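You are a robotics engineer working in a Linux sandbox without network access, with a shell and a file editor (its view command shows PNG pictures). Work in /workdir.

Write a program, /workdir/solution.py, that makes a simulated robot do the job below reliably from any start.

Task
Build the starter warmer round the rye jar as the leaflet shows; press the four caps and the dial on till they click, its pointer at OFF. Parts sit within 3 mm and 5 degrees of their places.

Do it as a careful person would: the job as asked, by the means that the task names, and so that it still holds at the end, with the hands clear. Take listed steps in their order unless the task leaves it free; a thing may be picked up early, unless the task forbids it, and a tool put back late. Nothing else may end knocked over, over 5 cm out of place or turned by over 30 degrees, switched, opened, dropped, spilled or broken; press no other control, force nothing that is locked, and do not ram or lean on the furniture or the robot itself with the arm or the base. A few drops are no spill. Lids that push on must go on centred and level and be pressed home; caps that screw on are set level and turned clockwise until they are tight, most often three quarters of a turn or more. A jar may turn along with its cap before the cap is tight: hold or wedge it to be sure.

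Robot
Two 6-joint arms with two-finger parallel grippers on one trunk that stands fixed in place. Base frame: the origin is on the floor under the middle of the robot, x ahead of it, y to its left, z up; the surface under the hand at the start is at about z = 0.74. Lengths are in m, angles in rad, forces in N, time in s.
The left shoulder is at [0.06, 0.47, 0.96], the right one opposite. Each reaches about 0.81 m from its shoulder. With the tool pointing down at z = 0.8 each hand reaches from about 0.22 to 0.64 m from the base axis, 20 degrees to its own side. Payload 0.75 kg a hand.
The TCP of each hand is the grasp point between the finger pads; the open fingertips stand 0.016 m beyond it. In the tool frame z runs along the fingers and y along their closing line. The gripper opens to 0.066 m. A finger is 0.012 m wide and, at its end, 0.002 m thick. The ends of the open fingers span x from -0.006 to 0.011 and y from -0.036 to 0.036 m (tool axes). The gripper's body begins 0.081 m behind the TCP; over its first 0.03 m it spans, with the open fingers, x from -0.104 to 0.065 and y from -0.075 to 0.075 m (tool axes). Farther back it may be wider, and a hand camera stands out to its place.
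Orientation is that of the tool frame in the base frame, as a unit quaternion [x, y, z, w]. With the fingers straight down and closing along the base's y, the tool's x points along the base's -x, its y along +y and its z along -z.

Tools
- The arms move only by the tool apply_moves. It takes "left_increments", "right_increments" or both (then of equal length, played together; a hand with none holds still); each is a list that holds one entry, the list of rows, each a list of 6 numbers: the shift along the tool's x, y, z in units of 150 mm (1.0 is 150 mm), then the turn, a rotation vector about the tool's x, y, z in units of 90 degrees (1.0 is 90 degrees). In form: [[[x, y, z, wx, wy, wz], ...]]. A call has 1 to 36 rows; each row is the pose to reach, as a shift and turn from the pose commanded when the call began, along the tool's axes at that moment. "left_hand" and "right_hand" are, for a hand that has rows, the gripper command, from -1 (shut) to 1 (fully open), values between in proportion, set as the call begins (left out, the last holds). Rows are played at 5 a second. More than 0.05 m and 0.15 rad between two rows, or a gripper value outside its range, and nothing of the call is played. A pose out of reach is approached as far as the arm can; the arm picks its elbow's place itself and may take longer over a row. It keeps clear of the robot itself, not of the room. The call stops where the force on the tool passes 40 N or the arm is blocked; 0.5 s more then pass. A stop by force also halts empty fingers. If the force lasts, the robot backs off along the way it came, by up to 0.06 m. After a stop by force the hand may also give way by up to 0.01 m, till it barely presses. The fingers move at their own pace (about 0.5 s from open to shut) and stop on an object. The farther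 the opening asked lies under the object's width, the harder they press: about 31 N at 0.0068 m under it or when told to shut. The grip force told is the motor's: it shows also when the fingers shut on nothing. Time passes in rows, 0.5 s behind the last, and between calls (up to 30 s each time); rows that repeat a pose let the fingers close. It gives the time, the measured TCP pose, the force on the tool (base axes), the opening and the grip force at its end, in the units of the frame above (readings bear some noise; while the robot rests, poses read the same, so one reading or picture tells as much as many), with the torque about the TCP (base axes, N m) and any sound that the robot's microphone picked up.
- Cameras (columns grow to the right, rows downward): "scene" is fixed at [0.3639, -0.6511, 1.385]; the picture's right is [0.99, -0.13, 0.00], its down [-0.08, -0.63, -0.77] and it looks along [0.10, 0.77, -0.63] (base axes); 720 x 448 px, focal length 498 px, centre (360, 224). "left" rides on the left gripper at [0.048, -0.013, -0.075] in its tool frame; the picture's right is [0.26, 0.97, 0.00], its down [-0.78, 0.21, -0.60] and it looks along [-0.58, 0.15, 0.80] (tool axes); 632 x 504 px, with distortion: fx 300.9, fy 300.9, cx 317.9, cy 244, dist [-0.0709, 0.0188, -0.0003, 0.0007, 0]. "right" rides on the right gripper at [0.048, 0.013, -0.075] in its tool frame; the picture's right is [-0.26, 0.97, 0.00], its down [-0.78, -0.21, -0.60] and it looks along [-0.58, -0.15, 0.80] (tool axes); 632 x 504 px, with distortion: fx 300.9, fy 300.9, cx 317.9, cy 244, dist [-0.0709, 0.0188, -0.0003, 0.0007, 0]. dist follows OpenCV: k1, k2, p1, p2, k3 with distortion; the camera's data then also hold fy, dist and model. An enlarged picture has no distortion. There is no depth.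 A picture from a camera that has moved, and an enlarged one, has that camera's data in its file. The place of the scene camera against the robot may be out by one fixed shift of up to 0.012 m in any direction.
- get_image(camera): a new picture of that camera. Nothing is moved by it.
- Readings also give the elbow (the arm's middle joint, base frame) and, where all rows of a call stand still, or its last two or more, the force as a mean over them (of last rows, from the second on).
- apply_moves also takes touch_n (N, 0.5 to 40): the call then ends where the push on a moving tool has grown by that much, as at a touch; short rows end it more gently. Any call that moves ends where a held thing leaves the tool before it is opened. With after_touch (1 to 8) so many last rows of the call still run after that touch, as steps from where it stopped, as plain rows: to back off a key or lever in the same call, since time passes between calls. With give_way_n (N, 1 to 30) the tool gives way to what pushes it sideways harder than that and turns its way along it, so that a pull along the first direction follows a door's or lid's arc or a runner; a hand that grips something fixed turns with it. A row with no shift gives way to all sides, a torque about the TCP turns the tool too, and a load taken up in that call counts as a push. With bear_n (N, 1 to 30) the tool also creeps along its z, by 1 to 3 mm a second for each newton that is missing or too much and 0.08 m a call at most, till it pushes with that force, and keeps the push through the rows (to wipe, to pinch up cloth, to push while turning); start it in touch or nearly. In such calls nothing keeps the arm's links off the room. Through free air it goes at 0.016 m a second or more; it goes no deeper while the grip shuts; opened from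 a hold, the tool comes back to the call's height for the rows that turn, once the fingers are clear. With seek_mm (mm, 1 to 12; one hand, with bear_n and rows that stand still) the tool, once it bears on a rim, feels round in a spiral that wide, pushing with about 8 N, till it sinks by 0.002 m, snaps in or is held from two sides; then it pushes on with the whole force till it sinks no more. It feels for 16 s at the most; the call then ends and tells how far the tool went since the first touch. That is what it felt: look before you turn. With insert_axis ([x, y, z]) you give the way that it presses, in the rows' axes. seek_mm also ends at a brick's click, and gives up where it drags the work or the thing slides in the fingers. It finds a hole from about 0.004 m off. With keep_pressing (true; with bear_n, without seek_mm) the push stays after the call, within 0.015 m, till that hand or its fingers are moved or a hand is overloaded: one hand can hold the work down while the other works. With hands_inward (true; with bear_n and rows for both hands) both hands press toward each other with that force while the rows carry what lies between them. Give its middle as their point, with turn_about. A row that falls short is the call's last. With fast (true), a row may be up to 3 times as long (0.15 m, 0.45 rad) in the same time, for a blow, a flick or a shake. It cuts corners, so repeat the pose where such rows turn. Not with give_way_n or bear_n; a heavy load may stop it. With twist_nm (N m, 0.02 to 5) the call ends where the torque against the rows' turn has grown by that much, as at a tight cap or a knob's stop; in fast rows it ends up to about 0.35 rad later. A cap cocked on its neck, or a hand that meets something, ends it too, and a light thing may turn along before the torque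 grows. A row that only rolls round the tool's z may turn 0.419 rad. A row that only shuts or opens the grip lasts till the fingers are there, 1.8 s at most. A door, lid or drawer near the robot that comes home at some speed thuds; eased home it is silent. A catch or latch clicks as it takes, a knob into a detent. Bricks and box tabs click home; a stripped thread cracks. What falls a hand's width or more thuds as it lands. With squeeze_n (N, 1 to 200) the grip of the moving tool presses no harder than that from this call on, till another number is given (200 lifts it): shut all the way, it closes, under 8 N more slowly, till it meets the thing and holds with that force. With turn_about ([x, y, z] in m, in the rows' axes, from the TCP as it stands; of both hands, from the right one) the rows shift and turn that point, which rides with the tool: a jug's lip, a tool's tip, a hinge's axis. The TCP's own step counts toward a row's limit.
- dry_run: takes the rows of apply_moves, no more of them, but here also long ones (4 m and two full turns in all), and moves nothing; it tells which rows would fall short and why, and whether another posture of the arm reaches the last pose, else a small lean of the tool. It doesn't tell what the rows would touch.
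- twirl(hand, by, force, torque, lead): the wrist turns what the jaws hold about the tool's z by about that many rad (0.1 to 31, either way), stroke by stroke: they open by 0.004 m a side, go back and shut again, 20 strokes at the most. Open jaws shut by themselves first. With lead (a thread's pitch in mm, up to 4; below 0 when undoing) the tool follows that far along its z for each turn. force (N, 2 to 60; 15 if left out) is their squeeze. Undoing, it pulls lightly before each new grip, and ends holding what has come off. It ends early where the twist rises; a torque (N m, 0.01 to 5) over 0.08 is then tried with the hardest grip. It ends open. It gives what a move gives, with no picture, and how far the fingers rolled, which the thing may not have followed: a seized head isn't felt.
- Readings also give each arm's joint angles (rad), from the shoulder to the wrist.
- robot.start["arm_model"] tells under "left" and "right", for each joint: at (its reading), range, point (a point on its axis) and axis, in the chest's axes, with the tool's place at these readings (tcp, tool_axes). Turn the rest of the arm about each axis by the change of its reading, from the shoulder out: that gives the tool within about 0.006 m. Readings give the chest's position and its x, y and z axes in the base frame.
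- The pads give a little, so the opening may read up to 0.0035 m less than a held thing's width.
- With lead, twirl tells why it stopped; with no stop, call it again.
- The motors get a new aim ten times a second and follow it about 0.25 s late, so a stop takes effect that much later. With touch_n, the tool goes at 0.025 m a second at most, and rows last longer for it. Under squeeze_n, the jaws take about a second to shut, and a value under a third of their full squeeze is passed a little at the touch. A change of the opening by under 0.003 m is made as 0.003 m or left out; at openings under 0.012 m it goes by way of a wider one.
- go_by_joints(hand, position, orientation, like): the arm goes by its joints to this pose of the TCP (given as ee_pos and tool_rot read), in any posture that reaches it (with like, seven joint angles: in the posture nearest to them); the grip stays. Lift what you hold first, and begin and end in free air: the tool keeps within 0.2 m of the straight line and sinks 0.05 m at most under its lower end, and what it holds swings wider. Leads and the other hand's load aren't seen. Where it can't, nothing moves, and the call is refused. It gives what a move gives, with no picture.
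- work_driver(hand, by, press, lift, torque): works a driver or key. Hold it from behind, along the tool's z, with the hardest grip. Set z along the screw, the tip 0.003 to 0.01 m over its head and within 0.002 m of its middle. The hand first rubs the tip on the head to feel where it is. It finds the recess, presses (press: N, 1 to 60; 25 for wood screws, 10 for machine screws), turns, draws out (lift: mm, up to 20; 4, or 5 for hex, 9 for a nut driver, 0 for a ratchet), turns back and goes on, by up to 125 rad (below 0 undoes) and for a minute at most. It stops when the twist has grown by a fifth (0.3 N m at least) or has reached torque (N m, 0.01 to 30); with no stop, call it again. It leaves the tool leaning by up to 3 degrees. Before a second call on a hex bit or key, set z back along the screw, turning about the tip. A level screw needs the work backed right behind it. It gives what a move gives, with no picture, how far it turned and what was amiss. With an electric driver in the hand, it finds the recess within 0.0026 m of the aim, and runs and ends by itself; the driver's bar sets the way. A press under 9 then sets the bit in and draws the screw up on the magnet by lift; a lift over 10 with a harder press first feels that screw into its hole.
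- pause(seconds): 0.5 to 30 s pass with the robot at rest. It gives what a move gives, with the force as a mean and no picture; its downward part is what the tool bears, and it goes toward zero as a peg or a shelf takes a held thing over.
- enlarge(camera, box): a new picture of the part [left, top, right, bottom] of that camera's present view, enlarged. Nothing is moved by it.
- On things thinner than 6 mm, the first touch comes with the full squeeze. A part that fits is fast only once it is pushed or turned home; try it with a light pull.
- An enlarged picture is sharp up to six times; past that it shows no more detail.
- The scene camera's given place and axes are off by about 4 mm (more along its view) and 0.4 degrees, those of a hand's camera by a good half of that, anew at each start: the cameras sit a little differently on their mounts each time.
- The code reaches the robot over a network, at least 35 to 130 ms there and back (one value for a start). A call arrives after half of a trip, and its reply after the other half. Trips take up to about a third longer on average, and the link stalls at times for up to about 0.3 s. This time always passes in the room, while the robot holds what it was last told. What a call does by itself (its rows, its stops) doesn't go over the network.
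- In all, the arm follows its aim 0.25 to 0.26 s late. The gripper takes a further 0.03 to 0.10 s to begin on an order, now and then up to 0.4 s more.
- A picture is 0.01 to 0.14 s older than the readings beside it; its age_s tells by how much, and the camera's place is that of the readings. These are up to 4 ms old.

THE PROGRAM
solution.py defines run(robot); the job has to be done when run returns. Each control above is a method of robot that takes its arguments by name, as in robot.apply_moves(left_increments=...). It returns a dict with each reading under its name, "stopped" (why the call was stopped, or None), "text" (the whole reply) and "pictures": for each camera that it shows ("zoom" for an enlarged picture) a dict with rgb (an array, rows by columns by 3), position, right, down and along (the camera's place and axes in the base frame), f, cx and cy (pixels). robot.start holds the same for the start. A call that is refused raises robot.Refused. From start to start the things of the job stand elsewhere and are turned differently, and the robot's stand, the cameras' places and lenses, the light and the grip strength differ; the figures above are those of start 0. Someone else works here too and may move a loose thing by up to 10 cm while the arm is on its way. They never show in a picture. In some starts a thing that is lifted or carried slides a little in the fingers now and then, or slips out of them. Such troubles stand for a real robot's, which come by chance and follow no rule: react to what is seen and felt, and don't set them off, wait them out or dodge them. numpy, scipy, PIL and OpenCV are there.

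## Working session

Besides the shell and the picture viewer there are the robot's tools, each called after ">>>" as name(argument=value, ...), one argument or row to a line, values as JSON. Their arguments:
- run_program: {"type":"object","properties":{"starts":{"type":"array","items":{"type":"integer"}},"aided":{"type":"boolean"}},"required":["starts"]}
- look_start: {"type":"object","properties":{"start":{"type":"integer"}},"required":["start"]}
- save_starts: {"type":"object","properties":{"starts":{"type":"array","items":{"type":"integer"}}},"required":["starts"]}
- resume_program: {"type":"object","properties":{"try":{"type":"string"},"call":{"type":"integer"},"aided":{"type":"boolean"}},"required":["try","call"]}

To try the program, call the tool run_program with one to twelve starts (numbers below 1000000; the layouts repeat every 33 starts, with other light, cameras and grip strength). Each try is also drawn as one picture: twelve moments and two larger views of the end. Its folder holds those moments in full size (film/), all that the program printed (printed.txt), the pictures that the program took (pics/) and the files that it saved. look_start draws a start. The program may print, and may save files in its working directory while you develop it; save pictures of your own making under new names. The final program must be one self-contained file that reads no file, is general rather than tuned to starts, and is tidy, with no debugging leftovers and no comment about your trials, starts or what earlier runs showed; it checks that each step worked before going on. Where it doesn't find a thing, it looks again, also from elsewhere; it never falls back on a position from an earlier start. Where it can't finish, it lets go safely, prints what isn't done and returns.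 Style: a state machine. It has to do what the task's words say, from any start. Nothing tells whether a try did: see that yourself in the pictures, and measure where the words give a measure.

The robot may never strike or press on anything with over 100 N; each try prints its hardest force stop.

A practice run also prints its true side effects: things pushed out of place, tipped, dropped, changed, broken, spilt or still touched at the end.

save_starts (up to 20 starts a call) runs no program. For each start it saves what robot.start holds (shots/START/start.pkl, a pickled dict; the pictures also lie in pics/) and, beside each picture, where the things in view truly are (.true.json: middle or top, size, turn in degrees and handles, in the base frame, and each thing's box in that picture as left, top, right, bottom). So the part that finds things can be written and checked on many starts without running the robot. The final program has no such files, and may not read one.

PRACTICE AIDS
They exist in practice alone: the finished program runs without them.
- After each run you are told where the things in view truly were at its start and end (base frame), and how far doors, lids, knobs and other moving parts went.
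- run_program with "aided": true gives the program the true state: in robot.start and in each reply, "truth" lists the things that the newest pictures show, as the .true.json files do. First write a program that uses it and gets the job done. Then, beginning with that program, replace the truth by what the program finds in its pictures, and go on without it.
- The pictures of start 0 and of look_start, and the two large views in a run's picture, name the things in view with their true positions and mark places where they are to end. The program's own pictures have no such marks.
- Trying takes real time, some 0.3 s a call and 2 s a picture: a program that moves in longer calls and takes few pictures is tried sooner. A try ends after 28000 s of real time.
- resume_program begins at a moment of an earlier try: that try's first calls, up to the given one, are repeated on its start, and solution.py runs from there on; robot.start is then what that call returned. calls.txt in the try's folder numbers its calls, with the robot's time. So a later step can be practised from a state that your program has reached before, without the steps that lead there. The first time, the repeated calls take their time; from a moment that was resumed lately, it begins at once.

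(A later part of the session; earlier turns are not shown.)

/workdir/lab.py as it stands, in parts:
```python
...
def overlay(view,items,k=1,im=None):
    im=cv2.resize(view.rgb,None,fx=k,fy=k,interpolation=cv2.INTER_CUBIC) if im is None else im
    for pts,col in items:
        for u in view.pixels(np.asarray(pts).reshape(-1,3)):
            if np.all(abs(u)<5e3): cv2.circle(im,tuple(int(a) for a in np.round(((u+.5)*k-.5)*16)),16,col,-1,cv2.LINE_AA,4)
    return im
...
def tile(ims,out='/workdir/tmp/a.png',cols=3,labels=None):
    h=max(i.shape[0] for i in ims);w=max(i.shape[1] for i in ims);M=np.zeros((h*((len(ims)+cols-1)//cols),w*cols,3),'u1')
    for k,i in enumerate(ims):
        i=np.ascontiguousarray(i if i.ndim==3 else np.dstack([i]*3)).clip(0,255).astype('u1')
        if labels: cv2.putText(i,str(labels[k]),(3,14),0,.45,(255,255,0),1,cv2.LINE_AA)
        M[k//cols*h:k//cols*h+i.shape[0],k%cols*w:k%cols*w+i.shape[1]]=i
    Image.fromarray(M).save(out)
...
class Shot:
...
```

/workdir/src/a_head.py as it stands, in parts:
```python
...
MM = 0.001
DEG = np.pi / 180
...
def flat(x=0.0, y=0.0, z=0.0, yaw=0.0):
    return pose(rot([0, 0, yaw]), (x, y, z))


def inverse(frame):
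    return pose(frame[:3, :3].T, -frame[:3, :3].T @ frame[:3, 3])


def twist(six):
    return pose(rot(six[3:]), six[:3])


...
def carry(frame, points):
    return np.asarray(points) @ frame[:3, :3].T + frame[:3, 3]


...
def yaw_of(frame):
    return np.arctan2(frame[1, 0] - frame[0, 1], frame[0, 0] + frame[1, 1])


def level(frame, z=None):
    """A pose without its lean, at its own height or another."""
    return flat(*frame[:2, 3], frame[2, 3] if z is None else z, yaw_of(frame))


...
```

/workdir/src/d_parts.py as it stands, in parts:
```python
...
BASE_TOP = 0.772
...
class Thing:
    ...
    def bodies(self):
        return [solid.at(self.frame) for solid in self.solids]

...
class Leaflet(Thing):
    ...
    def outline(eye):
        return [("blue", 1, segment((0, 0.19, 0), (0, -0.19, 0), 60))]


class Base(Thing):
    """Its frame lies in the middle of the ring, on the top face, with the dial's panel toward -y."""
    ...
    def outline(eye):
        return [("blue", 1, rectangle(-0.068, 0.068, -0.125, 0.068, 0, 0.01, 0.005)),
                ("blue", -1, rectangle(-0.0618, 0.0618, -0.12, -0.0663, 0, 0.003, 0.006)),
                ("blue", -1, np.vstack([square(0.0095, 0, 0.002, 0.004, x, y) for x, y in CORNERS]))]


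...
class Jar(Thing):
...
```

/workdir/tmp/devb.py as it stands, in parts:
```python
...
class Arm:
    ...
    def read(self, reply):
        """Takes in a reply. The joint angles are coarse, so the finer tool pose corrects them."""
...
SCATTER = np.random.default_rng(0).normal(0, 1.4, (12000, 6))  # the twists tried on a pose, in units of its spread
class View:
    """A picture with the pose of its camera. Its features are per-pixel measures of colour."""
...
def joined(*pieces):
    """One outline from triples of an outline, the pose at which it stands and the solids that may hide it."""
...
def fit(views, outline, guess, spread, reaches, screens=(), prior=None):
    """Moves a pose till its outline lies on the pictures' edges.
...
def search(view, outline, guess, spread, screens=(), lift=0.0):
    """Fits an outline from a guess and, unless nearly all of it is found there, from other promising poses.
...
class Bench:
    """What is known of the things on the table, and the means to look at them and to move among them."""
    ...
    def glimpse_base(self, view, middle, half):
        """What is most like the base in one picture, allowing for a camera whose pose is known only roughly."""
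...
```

View /workdir/tmp/b.png

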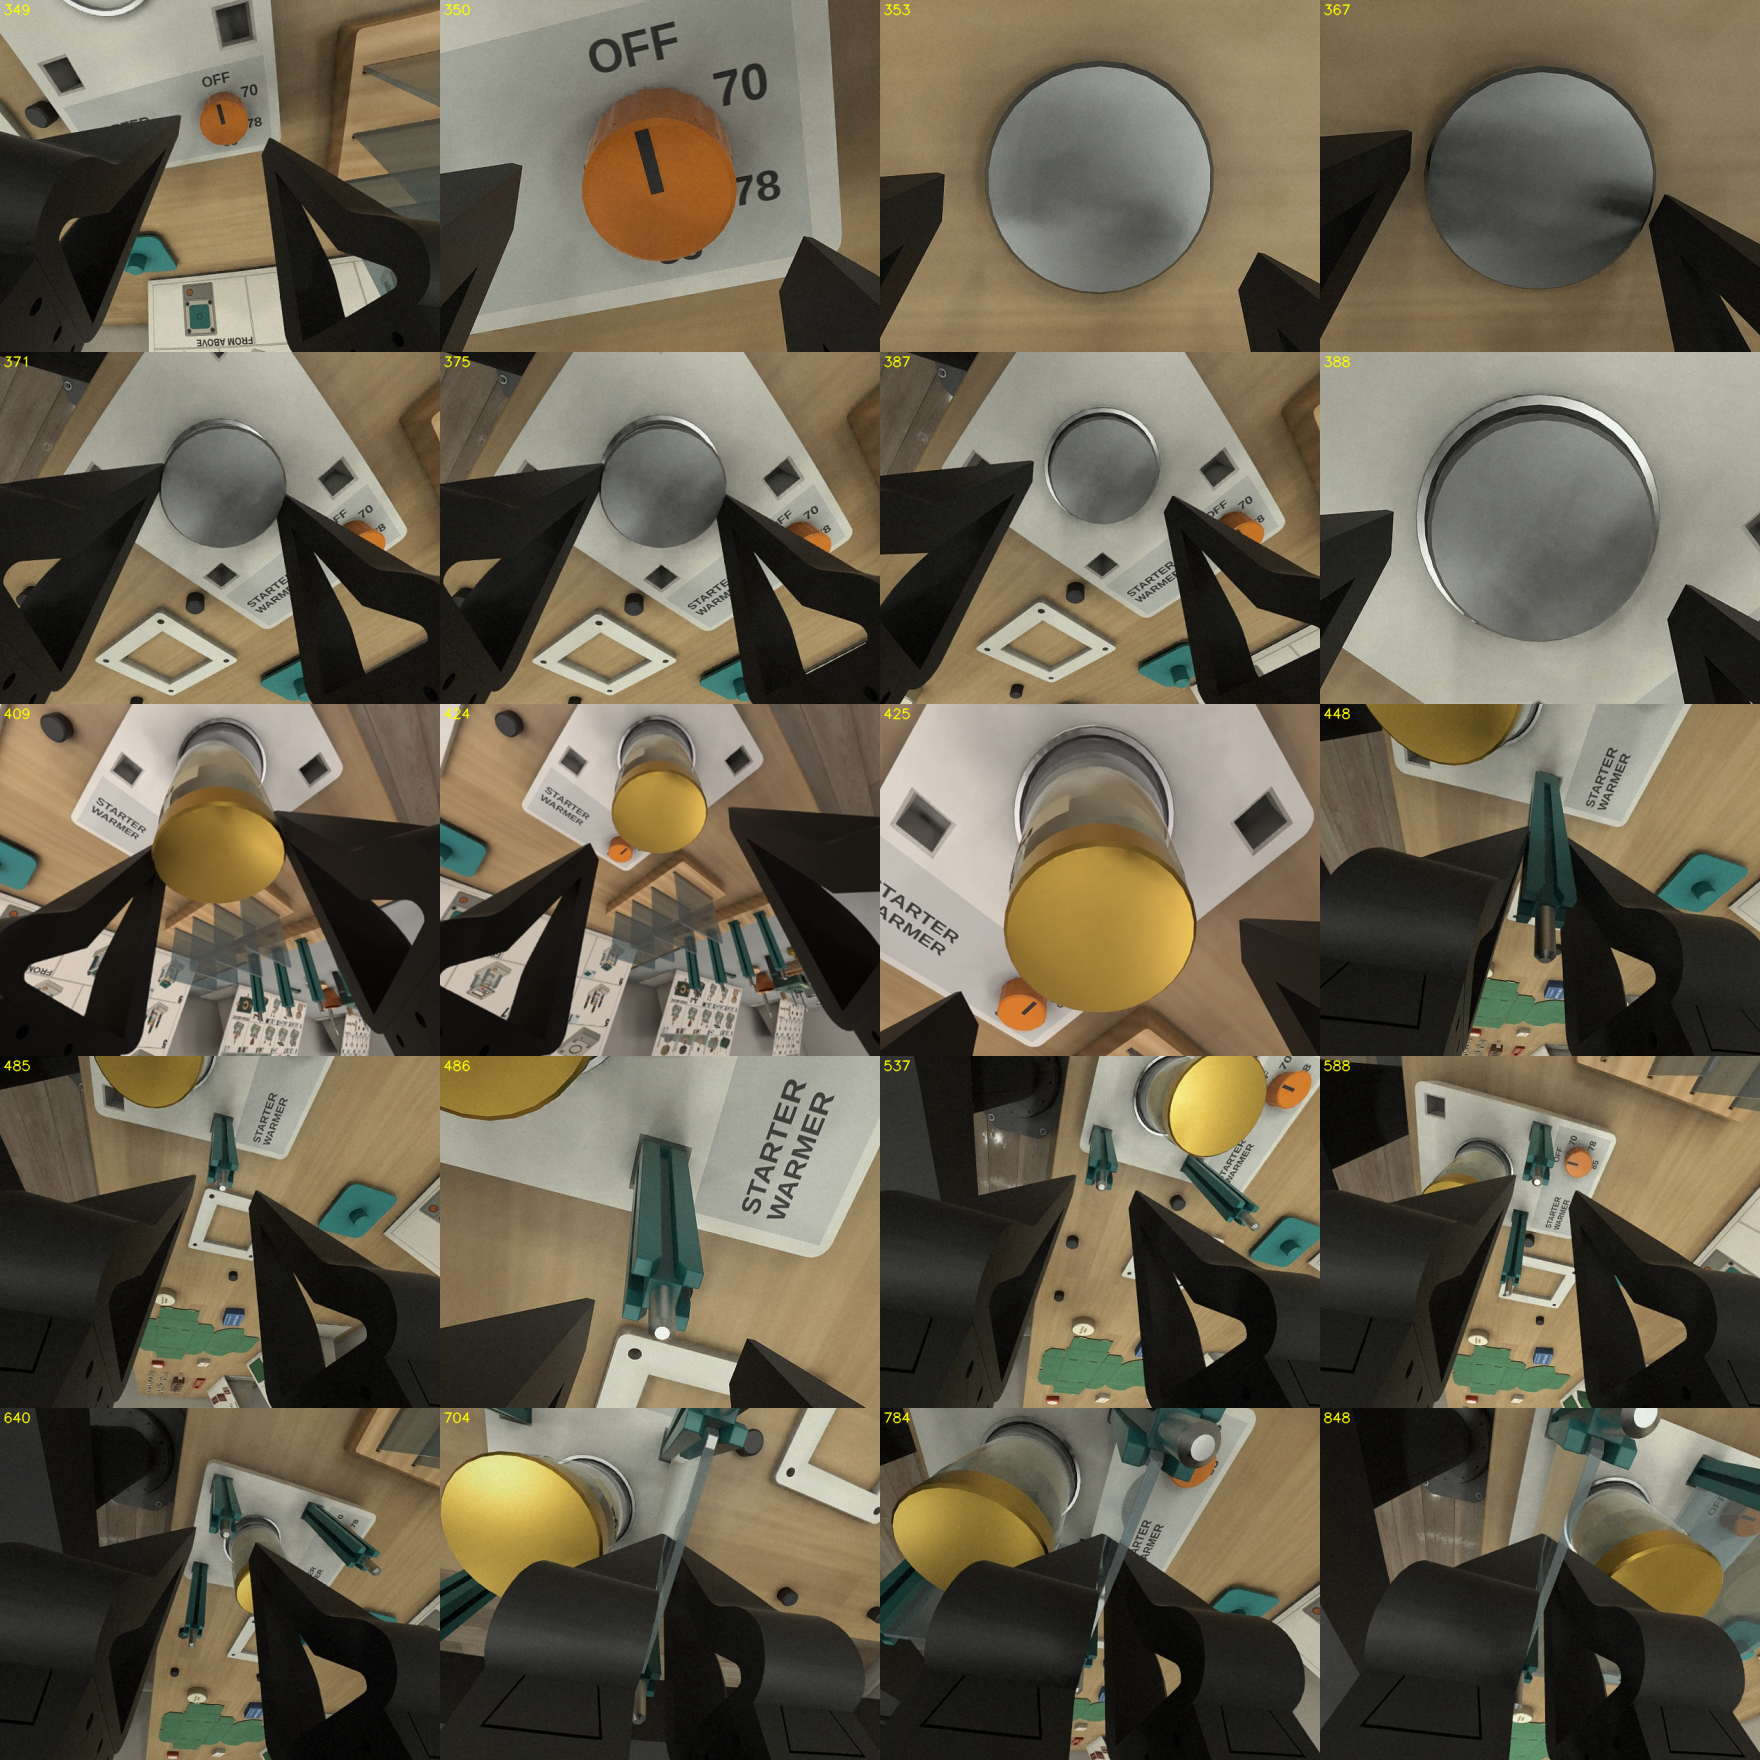

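```bash
cd /workdir; cat src/c_view.py; cat lab.py | head -60
```

```text
# ---------------------------------------------------------------- pictures

WOOD = np.array([180.0, 151.0, 114.0])
# Ranges of the logarithms of red to green, of green, and of blue to green, all against the table's wood.
COLOURS = {"wood": ((-0.07, 0.08), (-0.5, 0.5), (-0.11, 0.11)),
           "white": ((-0.28, -0.07), (0.15, 2), (0.14, 0.42)),
           "steel": ((-0.28, -0.08), (-0.3, 0.5), (0.16, 0.42)),
           "black": ((-0.3, 0.1), (-4, -0.33), (0.05, 0.5)),
           "teal": ((-4, -0.3), (-4, 0.35), (0.02, 0.45)),
           "gold": ((-0.16, 0.22), (-0.9, 1), (-4, -0.28)),
           "orange": ((0.2, 4), (-1.2, 0.5), (-4, 0.05))}
# How far from an outline its edges are sought, pass by pass.
COARSE = np.array([8, 5, 3, 2, 1.2, 1]) * MM
FINE = np.array([3, 2, 1.2, 1, 1]) * MM
SCATTER = np.random.default_rng(0).normal(0, 1.4, (12000, 6))  # the twists tried on a pose, in units of its spread


class View:
    """A picture with the pose of its camera. Its features are per-pixel measures of colour."""

    def __init__(self, picture, arm=None):
        self.rgb = np.asarray(picture["rgb"])
        self.size = np.array(self.rgb.shape[1::-1])
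        self.focal, self.centre = picture["f"], np.array([picture["cx"], picture["cy"]])
        self.distortion = picture.get("dist")
        axes = np.stack([picture["right"], picture["down"], picture["along"]], 1)
        self.told = pose(rot(rotvec(axes)), picture["position"])
        self.arm, self.features = arm, {}
        if arm:
            self.joints, self.opening = arm.joints, arm.opening
        self.place()

    def place(self):
        """Sets the camera's pose by what is now known of its arm."""
        self.frame, self.fingers = self.told, []
        if self.arm:
            self.tool = self.arm.tool_at(self.joints)
            self.frame = self.tool @ self.arm.mount
            self.fingers = [Solid(finger(sign, self.opening)).at(self.tool) for sign in (-1, 1)]
        self.eye = self.frame[:3, 3]

    def pixels(self, points):
        seen = (points - self.eye) @ self.frame[:3, :3]
        depth = np.maximum(seen[..., 2], 1e-3)
        x, y = seen[..., 0] / depth, seen[..., 1] / depth
        if self.distortion is not None:
            k1, k2, p1, p2, k3 = self.distortion
            r2 = np.minimum(x * x + y * y, 4)
            gain = 1 + r2 * (k1 + r2 * (k2 + r2 * k3))
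            x, y = x * gain + 2 * p1 * x * y + p2 * (r2 + 2 * x * x), y * gain + p1 * (r2 + 2 * y * y) + 2 * p2 * x * y
        return np.stack([x, y], -1) * self.focal + self.centre

    def shows(self, points, screens=(), margin=0.002):
        """Which points lie in the picture and behind neither a finger nor one of the screens."""
        pixels = self.pixels(points)
        shown = ((pixels > 3) & (pixels < self.size - 4)).all(-1)
        for solid in self.fingers:
            shown &= ~solid.hides(self.eye, points, margin)
        for solid in screens:
            shown &= ~solid.hides(self.eye, points, 0.001)
        return shown

    def shade(self, solids, margin):
        """The part of the picture that some solids cover, widened by so many pixels."""
        image = np.zeros(self.rgb.shape[:2], "u1")
        for solid in solids:
            ahead = solid.corners[(solid.corners - self.eye) @ self.frame[:3, 2] > 0.02]
            if len(ahead):
                cv2.fillConvexPoly(image, cv2.convexHull(self.pixels(ahead).astype("i4")), 1)
        return cv2.dilate(image, np.ones((2 * margin + 1, 2 * margin + 1), "u1"))

    def feature(self, name):
        if name not in self.features:
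            if len(self.features) > 2:
                self.features.clear()
            wood = self.arm.wood if self.arm else WOOD
            self.features[name] = colour_feature(self.rgb * (WOOD / wood).astype("f4"), name)
        return self.features[name]

    def mask(self, colour):
        """Where the picture shows one of the colours, from 0 to 1."""
        logs = np.log(cv2.GaussianBlur(self.rgb.astype("f4"), (0, 0), 0.8) + 3) - np.log(self.arm.wood + 3).astype("f4")
        logs[..., ::2] -= logs[..., 1:2]
        low, high = np.array(COLOURS[colour], "f4").T
        return np.clip(np.minimum(logs - low, high - logs).min(-1) / 0.04 + 0.5, 0, 1)


def colour_feature(rgb, name):
    red, green, blue = cv2.split(rgb)
    if name == "teal":
        return 150 * np.log((green + 25) / (red + 25))
    if name == "gold":
        return 150 * np.log((green + 25) / (blue + 25))
    if name == "glass":
        return 100 * np.log(cv2.merge([(blue + 25) ** 2 / (red + 25) ** 2, green + 25]))
    return {"red": red, "blue": blue}[name]


def sample(image, pixels):
    pixels = np.clip(pixels, -1e4, 1e4).astype("f4")
    return cv2.remap(image, pixels[..., 0], pixels[..., 1], cv2.INTER_LINEAR, borderMode=cv2.BORDER_REPLICATE)


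def nearest_edges(image, pixels, normals, sign, reach):
    """Offset along each normal to the best edge of a sign within its reach, and that edge's strength."""
    steps = np.arange(-np.ceil(reach.max()) - 2, np.ceil(reach.max()) + 2.01, 0.5)
    across = pixels[:, None] + steps[None, :, None] * normals[:, None]
    along = (normals[:, ::-1] * [-1, 1])[:, None]
    profile = sum(sample(image, across + k * along) for k in (-1.5, -0.5, 0.5, 1.5)) / 4
    slope = (profile[:, 4:] - profile[:, :-4] + profile[:, 3:-1] - profile[:, 1:-3]) / 3
    slope = slope * sign if sign else np.linalg.norm(slope, axis=-1)
    inner, steps = slope[:, 1:-1], steps[3:-3]
    share = steps / reach[:, None]
    peaks = (inner >= slope[:, :-2]) & (inner > slope[:, 2:]) & (abs(share) < 1.2)
    merit = np.where(peaks, inner, 0) * np.exp(-0.5 * share ** 2)
    best, rows = merit.argmax(1), np.arange(len(pixels))
    before, peak, after = (slope[rows, best + k] for k in range(3))
    finer = np.clip(0.5 * (before - after) / np.minimum(before - 2 * peak + after, -1e-6), -1, 1)
    return steps[best] + 0.5 * finer, np.where(merit.max(1) > 0, peak, 0)


def halfway(rgb, pixels, normals):
    """Offset along each normal to where the colour has changed by half; ratios of colours put an edge off that."""
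    steps = np.linspace(-2.5, 2.5, 11)
    across = pixels[:, None] + steps[None, :, None] * normals[:, None]
    along = (normals[:, ::-1] * [-1, 1])[:, None]
    profile = sum(sample(rgb, across + k * along).astype(float) for k in (-1.5, -0.5, 0.5, 1.5))
    change = profile[:, -1:] - profile[:, :1]
    share = np.clip(((profile - profile[:, :1]) * change).sum(-1) / ((change ** 2).sum(-1) + 1), 0, 1)
    return 2.75 - 0.5 * share.sum(1)


# An outline is a list of (feature, sign, rows of point and tangent). With sign 1 the feature is
# higher on the tangent's left as the camera sees it, with -1 lower; with 0 it just differs.

def joined(*pieces):
    """One outline from triples of an outline, the pose at which it stands and the solids that may hide it."""
    def outline(eye):
        for piece, frame, screens in pieces:
            for name, sign, rows in piece(carry(inverse(frame), eye)):
                rows = np.c_[carry(frame, rows[:, :3]), rows[:, 3:] @ frame[:3, :3].T]
                for solid in screens:
                    rows = rows[~solid.hides(eye, rows[:, :3], 0.001)]
                yield name, sign, rows
    return outline


def above(outline, height):
    return lambda eye: [(name, sign, rows[rows[:, 2] >= height]) for name, sign, rows in outline(eye)]


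@dataclass
class Fit:
    frame: np.ndarray
    support: float  # the share of the outline in view that was found in the pictures
    count: int  # how many outline points were found
    sought: int  # and how many were in view
    information: np.ndarray


def traced(view, outline, frame, screens):
    """Yields feature, sign, points, pixels, normals and pixels a metre for each piece of an outline in view."""
    for name, sign, rows in outline(carry(inverse(frame), view.eye)):
        rows = rows[view.shows(carry(frame, rows[:, :3]), screens)]
        if len(rows):
            points = carry(frame, rows[:, :3])
            pixels = view.pixels(points)
            tangents = unit(view.pixels(points + 1e-4 * rows[:, 3:] @ frame[:3, :3].T) - pixels)
            scales = view.focal / np.linalg.norm(points - view.eye, axis=1)
            yield name, sign, rows[:, :3], pixels, tangents[:, ::-1] * [1, -1], scales


def drift(view, frame, points):
    """How the pixels of some points of a frame move with each of its six twists."""
    seen = carry(frame, points)
    shifts = np.stack([(view.pixels(seen + 1e-5 * axis) - view.pixels(seen)) / 1e-5 for axis in frame[:3, :3].T], -1)
    return np.concatenate([shifts, np.cross(points[:, None], shifts)], -1)


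def measure(view, outline, frame, reach, screens):
    """Looks for an outline's edges near where a pose puts them.

    Returns rows of the point, the edge's pixel, its normal, its strength and the reach in pixels.
    """
    found = [np.zeros((0, 9))]
    for name, sign, points, pixels, normals, scales in traced(view, outline, frame, screens):
        reaches = np.clip(reach * scales, 1.5, 40)
        offsets, strengths = nearest_edges(view.feature(name), pixels, normals, sign, reaches)
        pixels = pixels + offsets[:, None] * normals
        if name in ("teal", "gold"):
            pixels = pixels + halfway(view.rgb, pixels, normals)[:, None] * normals
        found.append(np.c_[points, pixels, normals, strengths, reaches])
    return np.vstack(found)


def fit(views, outline, guess, spread, reaches, screens=(), prior=None):
    """Moves a pose till its outline lies on the pictures' edges.

    spread is how far the pose may lie from the prior (by default the guess), along and about its own
    axes; reaches are the search distances of the passes, in metres.
    """
    frame, prior = guess, guess if prior is None else prior
    stiffness = np.diag(1 / np.square(spread))
    for reach in reaches:
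        marks = [(view, measure(view, outline, frame, reach, screens)) for view in views]
        for _ in range(4):
            information, pull, count, total = np.zeros((6, 6)), np.zeros(6), 0, 0
            for view, rows in marks:
                total += len(rows)
                rows = rows[rows[:, 7] > 1.5]
                normals, pixels = rows[:, 5:7], rows[:, 8]
                miss = ((view.pixels(carry(frame, rows[:, :3])) - rows[:, 3:5]) * normals).sum(1)
                slope = np.einsum("ni,nij->nj", normals, drift(view, frame, rows[:, :3]))
                weight = 1 / (1 + (miss / (0.3 * pixels)) ** 2) ** 2 / (0.7 + 0.15 * pixels) ** 2
                information += slope.T @ (slope * weight[:, None])
                pull += slope.T @ (weight * miss)
                count += int(((abs(miss) < 0.4 * pixels) & (rows[:, 7] > 5)).sum())
            pull += stiffness @ untwist(inverse(prior) @ frame)
            frame = frame @ twist(-np.linalg.solve(information + stiffness, pull))
    return Fit(frame, count / max(total, 1), count, total, information)


def promising(view, outline, guess, spread, screens):
    """Yields some well distinct twists of a pose, out of very many, that put its outline on the picture's edges."""
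    twists, votes, offsets = SCATTER * spread, -0.15 * (SCATTER ** 2).sum(1), []
    for name, sign, points, pixels, normals, scales in traced(view, outline, guess, screens):
        blur = max(0.0004 * scales.mean(), 0.8)
        image, across = cv2.GaussianBlur(view.feature(name), (0, 0), blur), 1.5 * blur * normals[:, None]
        moves = twists @ drift(view, guess, points).transpose(0, 2, 1)
        step = sample(image, pixels[:, None] + moves + across) - sample(image, pixels[:, None] + moves - across)
        votes += np.clip((step * sign if sign else np.linalg.norm(step, axis=-1)) / 15, 0, 1).sum(0)
        offsets.append((moves @ (normals / scales[:, None])[..., None])[::3, :, 0])
    for _ in range(5 * bool(offsets)):
        best = votes.argmax()
        yield twists[best]
        votes[np.mean(np.square(np.vstack(offsets).T - np.vstack(offsets)[:, best]), 1) < MM ** 2] = -np.inf


def search(view, outline, guess, spread, screens=(), lift=0.0):
    """Fits an outline from a guess and, unless nearly all of it is found there, from other promising poses.

    These lie round the guess and, with a lift, round a pose that much higher too. To be taken, one has to fit
    clearly better.
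    """
    def merit(found):
        return found.count * found.support - np.square(untwist(inverse(guess) @ found.frame) / spread).sum()

    first = best = fit([view], outline, guess, spread, FINE, screens)
    for centre in [guess] + [raised(guess, lift)] * bool(lift):
        for start in promising(view, outline, centre, spread, screens):
            if best.support > 0.9:
                return best
            found = fit([view], outline, centre @ twist(start), spread, FINE[1:], screens, prior=guess)
            fuller = found.support > 0.5 and found.count > 1.1 * first.count + 2
            if fuller and merit(found) > max(merit(best), 1.2 * merit(first) + 3):
                best = found
    return best


class Grid:
    """A level patch of the room, as a picture from above: columns along x, rows along y."""

    def __init__(self, x0, x1, y0, y1, cell):
        self.xs, self.ys, self.cell = np.arange(x0, x1, cell), np.arange(y0, y1, cell), cell

    def points(self, z):
        x, y = np.meshgrid(self.xs, self.ys)
        return np.stack([x, y, np.full_like(x, z)], -1)

    def seen(self, view, image, z):
        """What a view's image shows at each cell at height z, and where it shows anything."""
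        points = self.points(z)
        shown = view.shows(points[::3, ::3], margin=0.004).repeat(3, 0).repeat(3, 1)
        return sample(image, view.pixels(points)), shown[:len(self.ys), :len(self.xs)]

    def cells(self, points):
        return np.round((points[..., :2] - (self.xs[0], self.ys[0])) / self.cell).astype(int)

    def covered(self, solid):
        """The cells that lie under a solid."""
        mask = np.zeros((len(self.ys), len(self.xs)), "u1")
        return cv2.fillConvexPoly(mask, cv2.convexHull(self.cells(solid.corners).astype("i4")), 1) > 0

    def stencil(self, half, yaw=0.0):
        """The x and y of a square of cells, in axes turned by yaw."""
        steps = np.arange(-int(half / self.cell), int(half / self.cell) + 1) * self.cell
        x, y = np.meshgrid(steps, steps)
        return x * np.cos(yaw) + y * np.sin(yaw), y * np.cos(yaw) - x * np.sin(yaw)

    def peaks(self, score, count, distance):
        """The highest cells of a score, each at least so far from the others, as (score, row, column)."""
        score, found = score.copy(), []
        for _ in range(count):
            row, column = np.unravel_index(score.argmax(), score.shape)
            found.append((score[row, column], row, column))
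            cv2.circle(score, (int(column), int(row)), int(distance / self.cell), -1e9, -1)
        return found


def spread_over(image, stencil):
    return cv2.filter2D(image.astype("f4"), -1, stencil.astype("f4"), borderType=cv2.BORDER_CONSTANT)


def likeness(image, shown, pattern, area):
    """Normalised correlation of a pattern over its area with the shown part of an image."""
    shown = shown.astype("f4")
    image = (image - image.mean()) / (image.std() + 1e-6) * shown
    cells = spread_over(shown, area) + 1e-3
    sum_image, sum_pattern = spread_over(image, area), spread_over(shown, pattern * area)
    both = spread_over(image, pattern * area) - sum_image * sum_pattern / cells
    own = spread_over(image * image, area) - sum_image ** 2 / cells
    other = spread_over(shown, pattern ** 2 * area) - sum_pattern ** 2 / cells
    return np.where(cells > 0.6 * area.sum(), both / np.sqrt(np.maximum(own * other, 1)), 0)
"""offline helpers: exec(open('/workdir/lab.py').read())"""
import glob as _g, pickle, sys, json, time
for _f in sorted(_g.glob('/workdir/src/*.py')): exec(compile(open(_f).read(),_f,'exec'))
from PIL import Image, ImageDraw
np.set_printoptions(precision=3,suppress=True,linewidth=200)
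def overlay(view,items,k=1,im=None):
    im=cv2.resize(view.rgb,None,fx=k,fy=k,interpolation=cv2.INTER_CUBIC) if im is None else im
    for pts,col in items:
        for u in view.pixels(np.asarray(pts).reshape(-1,3)):
            if np.all(abs(u)<5e3): cv2.circle(im,tuple(int(a) for a in np.round(((u+.5)*k-.5)*16)),16,col,-1,cv2.LINE_AA,4)
    return im
def wire(solid,n=12):
    h=ConvexHull(solid.corners);P=[]
    for i,s in enumerate(h.simplices):
        for j,nb in enumerate(h.neighbors[i]):
            if nb>i and abs(h.equations[i,:3]@h.equations[nb,:3])<.9999:
                a,b=solid.corners[np.delete(s,j)];P.append(a+np.linspace(0,1,n)[:,None]*(b-a))
    return np.vstack(P)
def tile(ims,out='/workdir/tmp/a.png',cols=3,labels=None):
    h=max(i.shape[0] for i in ims);w=max(i.shape[1] for i in ims);M=np.zeros((h*((len(ims)+cols-1)//cols),w*cols,3),'u1')
    for k,i in enumerate(ims):
        i=np.ascontiguousarray(i if i.ndim==3 else np.dstack([i]*3)).clip(0,255).astype('u1')
        if labels: cv2.putText(i,str(labels[k]),(3,14),0,.45,(255,255,0),1,cv2.LINE_AA)
        M[k//cols*h:k//cols*h+i.shape[0],k%cols*w:k%cols*w+i.shape[1]]=i
    Image.fromarray(M).save(out)
class Replay:
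    """plays back a logged run"""
    class Refused(Exception): pass
    def __init__(s,run):
        s.dir=f'/workdir/runs/{run}';s.log=pickle.load(open(s.dir+'/log.pkl','rb'));s.i=0
        files=sorted((f for f in _g.glob(s.dir+'/pics/*.png') if '/000_' not in f),key=lambda f:int(f.split('/')[-1].split('_')[0]))
        s.files={}
        idx=[i for i,l in enumerate(s.log) if i and l[2].get('pictures')]
        for i,f in zip(idx[::-1],files[::-1]): s.files[i]=f
        s.start=s.reply(0);s.truth=s.start.get('truth')
    def reply(s,i):
        r=dict(s.log[i][2])
        if 'refused' in r: raise s.Refused(r['refused'])
        r['pictures']={c:dict(p,rgb=np.array(Image.open(s.files[i] if i else f'{s.dir}/pics/000_{c}.png').convert('RGB'))) for c,p in r['pictures'].items() if i or _g.glob(f'{s.dir}/pics/000_{c}.png')}
        return r
    def __getattr__(s,name):
        if name.startswith('_'): raise AttributeError(name)
        def call(**k):
            s.i+=1
            if s.i>=len(s.log) or s.log[s.i][0]!=name: raise EOFError(f'replay ends at {s.i}: {name}')
            return s.reply(s.i)
        return call
def truth(start):
    seen={}
    for c in('scene','left','right'):
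        for t in json.load(open(f'/workdir/shots/{start}/pics/000_{c}.true.json'))['things']: seen[(t['name'],tuple(t['centre']))]=t
    return list(seen.values())
class Shot:
    def __init__(s,n): s.start=pickle.load(open(f'/workdir/shots/{n}/start.pkl','rb'))
def load_cal(run):
    r=Replay(run);c=pickle.load(open(r.dir+'/cal.pkl','rb'));b=Bench(r);b.base=Base(c['base'])
    if 'errors' not in c:
        b.sightings=[(b.left if s[0]=='left' else b.right,)+s[1:] for s in c['sight']];b.base[2,3]=BASE_TOP
        for a in b.arms:a.correct(np.r_[c['cal'][a.name][0],np.zeros(11)])
        b.calibrate();m=b.calibrate();print(run,np.sqrt((m**2).mean(1)).round(1),carry(b.base,[0,-.0285,0])-[t for t in c['truth'] if t['name']=='warmer base'][0]['centre'])
```

```bash
cd /workdir; cat > tmp/j1.py <<'E'
exec(open('/workdir/lab.py').read())
run=sys.argv[1]
def V(n):
    f=_g.glob(f'runs/{run}/pics/{int(n):03d}_*.png')[0];p=json.load(open(f[:-4]+'.json'));p['rgb']=np.array(Image.open(f).convert('RGB'));return View(p)
v=V(sys.argv[2])
b=Bench(Shot(0))
f=b.glimpse_base(v,(0.35,0.05),0.2);print('base',f.frame[:3,3],yaw_of(f.frame)/DEG,f.support,f.count)
B=level(f.frame,BASE_TOP);ims=[];labs=[]
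jar=Jar(flat(z=.013))
for n in sys.argv[3:]:
    v=V(n);b.base.frame=B
    o=joined((Base.outline,np.eye(4),jar.bodies()))
    fs=[fit([v],o,B@twist(t*[.008,.008,.006,0,0,.03]),[.03]*3+[.1]*3,np.array([10,7,4,2.5,1.5,1,1])*MM) for t in SCATTER[:25]]
    f=max(fs,key=lambda f:f.count*f.support)
    j=search(v,Jar.outline,f.frame@flat(z=.013),np.array([.004,.004,.0003,.001,.001,.01]))
    j2=search(v,Jar.outline,f.frame@flat(z=.013),np.array([.004,.004,.004,.001,.001,.01]))
    print(n,'base',round(f.support,2),f.count,f.frame[:3,3],'jar',(inverse(f.frame)@j.frame)[:3,3]*1e3,round(j.support,2),j.count,(inverse(f.frame)@j2.frame)[:3,3]*1e3,round(j2.support,2))
    P=[(carry(f.frame,r[:,:3]),(255,0,0)) for _,_,r in o(carry(inverse(f.frame),v.eye))]+[(carry(f.frame@flat(z=.013),r[:,:3]),(0,0,255)) for _,_,r in Jar.outline(carry(inverse(f.frame@flat(z=.013)),v.eye))]
    ims.append(overlay(v,P));labs.append(n)
tile(ims,cols=3,labels=labs)
E
python3 tmp/j1.py 049_start151 387 415 424 425 509 537 558 640 659 975; sed -n '/^class Thing/,/^class Dial/p' src/d_parts.py; sed -n '/^class Base/,/^class /p' src/d_parts.py
```

```text
base [0.345 0.044 0.775] 94.13944450453339 0.6683168316831684 135
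415 base 0.19 24 [0.335 0.051 0.777] jar [-0.4    0.17  13.059] 0.06 3 [-0.398  0.258 13.355] 0.06
424 base 0.88 126 [0.339 0.061 0.776] jar [ 0.147 -0.966 12.928] 0.83 45 [ 0.179 -1.018 12.797] 0.83
425 base 0.44 54 [0.34  0.057 0.768] jar [ 0.205  0.977 12.977] 0.07 4 [10.491 -4.048 18.545] 0.85
509 base 0.49 48 [0.339 0.044 0.773] jar [ 6.531 -1.133 13.003] 0.73 24 [ 7.099 -0.946 13.322] 0.61
537 base 0.45 57 [0.338 0.054 0.774] jar [-10.754   0.211  12.849] 0.69 29 [-10.77   -0.096  12.336] 0.74
558 base 0.54 109 [0.35  0.038 0.778] jar [-0.065 -0.648 13.007] 0.02 1 [-0.358 -0.692 13.003] 0.07
640 base 0.66 124 [0.347 0.044 0.778] jar [ 0.751 -0.986 13.017] 0.21 12 [ 2.03  -0.438 15.05 ] 0.21
659 base 0.64 107 [0.338 0.036 0.773] jar [ 0.809 -0.764 13.017] 0.61 33 [ 0.748 -0.803 13.232] 0.61
975 base 0.86 143 [0.351 0.03  0.78 ] jar [ 1.624  2.961 12.98 ] 0.66 25 [ 1.188  3.124 11.908] 0.66
class Thing:
    """Something on the table. Its frame lies in the middle of its foot, unless its kind says otherwise."""
    period = 0.0  # the turn after which it looks the same; 0 for a round thing
    floor = TABLE  # the height of its frame where it waits
    levels = (0.0,)  # the heights in its frame at which its pattern is seen
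    least = 0.75  # the likeness to its pattern that a find must have
    hint, sure = 0.22, 0.55  # the share of its outline that has to be found from afar, and from close by
    grips = ((0.0, 0.0, np.arange(0, 360, 15) * DEG),)  # where it may be held, and which ways the hand may face
    lowest = 0.0025  # how far down the fingertips go on it
    spare = 0.016  # how much wider than its width the fingers open
    tilts = (-40, 45)  # how far, in degrees, the hand that holds it may tilt
    care = 1.0  # how much a tilt counts against a way of bringing it to its seat
    lift = 0.012  # how far it goes straight up from where it waits
    stray = (0.004, 0.004, 0.003, 0.004, 0.004, 0.2)  # how far it may shift and turn from its seat, in its own axes
    leeway = 0.0035  # how far from there it may show and yet count as in its seat
    sturdy = True  # whether it stays put in the fingers while it is felt into its seat
    clicks = False  # whether it has to be pressed on till it clicks
    heavy = False  # whether it strains a stretched arm
    racked = False  # whether it waits upright in a rack
    crown, stance = -1.0, None  # the height above which it shows well among others, and how far it may lean in its rack
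    flush = False  # whether its edges lie flush with the fingers that hold it
    play = (0.003, 0.0015, 0.003, 0.015, 0.03, 0.03)  # how far it may shift and turn in the fingers, in tool axes

    def __init__(self, frame):
        self.frame = self.home = frame
        self.riders = []  # the things that stand in it or on it

    def move(self, frame):
        """Notes a new pose, for its riders too."""
        for rider in self.riders:
            rider.frame = frame @ inverse(self.frame) @ rider.frame
        self.frame = frame

    def bodies(self):
        return [solid.at(self.frame) for solid in self.solids]

    @classmethod
    def gripped(cls, frame):
        """Its pose once the fingers have shut on it: they straighten what leans in a slot."""
        return level(frame) if cls.racked else frame

    @classmethod
    def opening(cls):
        return min(cls.width + cls.spare, WIDEST)

    @classmethod
    @lru_cache(maxsize=None)
    def skin(cls):
        return np.vstack([solid.skin() for solid in cls.solids])

    @classmethod
    def pinch(cls, hold):
        """The middle of where the finger pads meet it, in the tool frame."""
        return PAD[carry(hold, PAD)[:, 2] < cls.height].mean(0)

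    @classmethod
    @lru_cache(maxsize=None)
    def holds(cls, degrees):
        """The poses, in its own frame, at which a hand with this tilt can hold it with the gripper's body clear."""
        tilt, body, holds = degrees * DEG, hand_balls(WIDEST)[hand_balls(WIDEST)[:, 3] > 0], []
        for x, y, facings in cls.grips:
            for facing in facings:
                hold = pointing_down((0, 0, 0), facing, tilt)
                hold[2, 3] = cls.lowest - carry(hold, PAD)[:, 2].min()
                hold[:2, 3] = (x, y) - carry(hold, cls.pinch(hold))[:2]
                if all((solid.gap(carry(hold, body[:, :3])) > body[:, 3]).all() for solid in cls.solids):
                    holds.append(hold)
        return holds

    @classmethod
    def yaws(cls):
        return np.arange(0, cls.period, 5 * DEG) if cls.period else np.zeros(1)

    @classmethod
    def mosaic(cls, views, grid):
        """How much of the thing's colour the views show at each cell, and which cells they show."""
        total, count = 0, 0
        for view in views:
            mask = view.mask(cls.colour)
            images, shown = zip(*[grid.seen(view, mask, cls.floor + level) for level in cls.levels])
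            total, count = total + np.min(images, 0) * np.all(shown, 0), count + np.all(shown, 0)
        return total / np.maximum(count, 1), count > 0

    @classmethod
    def pattern(cls, x, y):
        """How it looks from above, and the area that this pattern covers."""
        return 1.0 * (np.hypot(x, y) < cls.radius), 1.0 * (np.hypot(x, y) < cls.radius + 0.01)

    @classmethod
    def turned(cls, frame, views):
        """Settles the turn of a find whose pattern does not tell it."""
        return frame

    @classmethod
    def guesses(cls, frame, views):
        """The poses that a find of its pattern may stand for."""
        return [cls.turned(frame, views)]


class Leaflet(Thing):
    """Its frame lies in the middle of its front edge."""
    name, colour, radius, period = "leaflet", "wood", 0.21, 2 * np.pi
    least = 0.5
    solids = [Solid([(x, y, z) for x, z in ((0, 0), (0.15, 0.28), (0.3, 0)) for y in (-0.215, 0.215)])]

    @classmethod
    def yaws(cls):
        return np.arange(-30, 31, 2) * DEG

    @classmethod
    def pattern(cls, x, y):
        return 1.0 - (x > 0) * (abs(y) < 0.203), 1.0 * (abs(x - 0.01) < 0.03) * (abs(y) < 0.23)

    @staticmethod
    def outline(eye):
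        return [("blue", 1, segment((0, 0.19, 0), (0, -0.19, 0), 60))]


class Base(Thing):
    """Its frame lies in the middle of the ring, on the top face, with the dial's panel toward -y."""
    name, radius, period, floor = "base", 0.145, 2 * np.pi, BASE_TOP
    solids = [block(-0.068, 0.068, -0.125, 0.068, TABLE - BASE_TOP, 0)]
    least, sure = 0.4, 0.7
    # It is held by the outer wall of a socket.
    grips = ([(0.063 * np.sign(x), y, (QUARTER, -QUARTER)) for x, y in CORNERS]
             + [(x, 0.063, (0, np.pi)) for x in (-0.05, 0.05)])
    width, spare, lowest, height, tilts = 0.01, 0.011, -0.006, 0.0, (-20, 35)

    @classmethod
    def mosaic(cls, views, grid):
        return brightest(views, grid, "blue", cls.floor)

    @classmethod
    def pattern(cls, x, y):
        socket = (abs(abs(x) - 0.05) < 0.0095) & (abs(abs(y) - 0.05) < 0.0095)
        panel = (abs(x) < 0.062) & (abs(y + 0.093) < 0.027)
        beyond = np.maximum(abs(x) - 0.068, abs(y + 0.0285) - 0.0965)
        return (beyond < 0) * (1 - 0.9 * socket - 0.25 * panel), 1.0 * (beyond < 0.015)

    @staticmethod
    def outline(eye):
        return [("blue", 1, rectangle(-0.068, 0.068, -0.125, 0.068, 0, 0.01, 0.005)),
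                ("blue", -1, rectangle(-0.0618, 0.0618, -0.12, -0.0663, 0, 0.003, 0.006)),
                ("blue", -1, np.vstack([square(0.0095, 0, 0.002, 0.004, x, y) for x, y in CORNERS]))]


class Rack(Thing):
    """A wooden block with a row of slots along its y."""
    period, least, sure = np.pi, 0.35, 0.4

    @classmethod
    def mosaic(cls, views, grid):
        return brightest(views, grid, "red", RACK_TOP, most=1.35 * WOOD[0])

    @classmethod
    def pattern(cls, x, y):
        slot = (abs(x) < cls.slot[0]) & (abs(y[..., None] - cls.slots).min(-1) < cls.slot[1] + 0.001)
        beyond = np.maximum(abs(x) - cls.half[0], abs(y) - cls.half[1])
        return (beyond < 0) * (1 - 1.2 * slot), 1.0 * (beyond < 0.008)

    @classmethod
    def guesses(cls, frame, views):
        """With one end hidden, the pattern may be found a slot off."""
        return [frame @ flat(y=slots * (cls.slots[1] - cls.slots[0])) for slots in (0, -1, 1)]

    @classmethod
    def outline(cls, eye):
        (x, y), (wide, long), z = cls.half, cls.slot, RACK_TOP - TABLE
        slots = [rectangle(-wide, wide, at - long, at + long, z, 0.001, wide / 6) for at in cls.slots]
        return [("red", 1, rectangle(-x, x, -y, y, z, 0.004, 0.005)), ("red", -1, np.vstack(slots))]


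class PaneRack(Rack):
    name, radius, easy_reach = "pane rack", 0.106, 0.578
    half, slot, slots = (0.0545, 0.0895), (0.047, 0.003), 0.045 * (np.arange(4) - 1.5)
    solids = [slab(0.055, 0.09, 0, RACK_TOP - TABLE)]


class PostRack(Rack):
    name, radius, easy_reach = "post rack", 0.103, 0.6
    half, slot, slots = (0.0247, 0.0997), (0.0101, 0.0101), 0.05 * (np.arange(4) - 1.5)
    solids = [slab(0.025, 0.1, 0, RACK_TOP - TABLE)]


class Dial(Thing):
class Base(Thing):
    """Its frame lies in the middle of the ring, on the top face, with the dial's panel toward -y."""
    name, radius, period, floor = "base", 0.145, 2 * np.pi, BASE_TOP
    solids = [block(-0.068, 0.068, -0.125, 0.068, TABLE - BASE_TOP, 0)]
    least, sure = 0.4, 0.7
    # It is held by the outer wall of a socket.
    grips = ([(0.063 * np.sign(x), y, (QUARTER, -QUARTER)) for x, y in CORNERS]
             + [(x, 0.063, (0, np.pi)) for x in (-0.05, 0.05)])
    width, spare, lowest, height, tilts = 0.01, 0.011, -0.006, 0.0, (-20, 35)

    @classmethod
    def mosaic(cls, views, grid):
        return brightest(views, grid, "blue", cls.floor)

    @classmethod
    def pattern(cls, x, y):
        socket = (abs(abs(x) - 0.05) < 0.0095) & (abs(abs(y) - 0.05) < 0.0095)
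        panel = (abs(x) < 0.062) & (abs(y + 0.093) < 0.027)
        beyond = np.maximum(abs(x) - 0.068, abs(y + 0.0285) - 0.0965)
        return (beyond < 0) * (1 - 0.9 * socket - 0.25 * panel), 1.0 * (beyond < 0.015)

    @staticmethod
    def outline(eye):
        return [("blue", 1, rectangle(-0.068, 0.068, -0.125, 0.068, 0, 0.01, 0.005)),
                ("blue", -1, rectangle(-0.0618, 0.0618, -0.12, -0.0663, 0, 0.003, 0.006)),
                ("blue", -1, np.vstack([square(0.0095, 0, 0.002, 0.004, x, y) for x, y in CORNERS]))]


class Rack(Thing):
```

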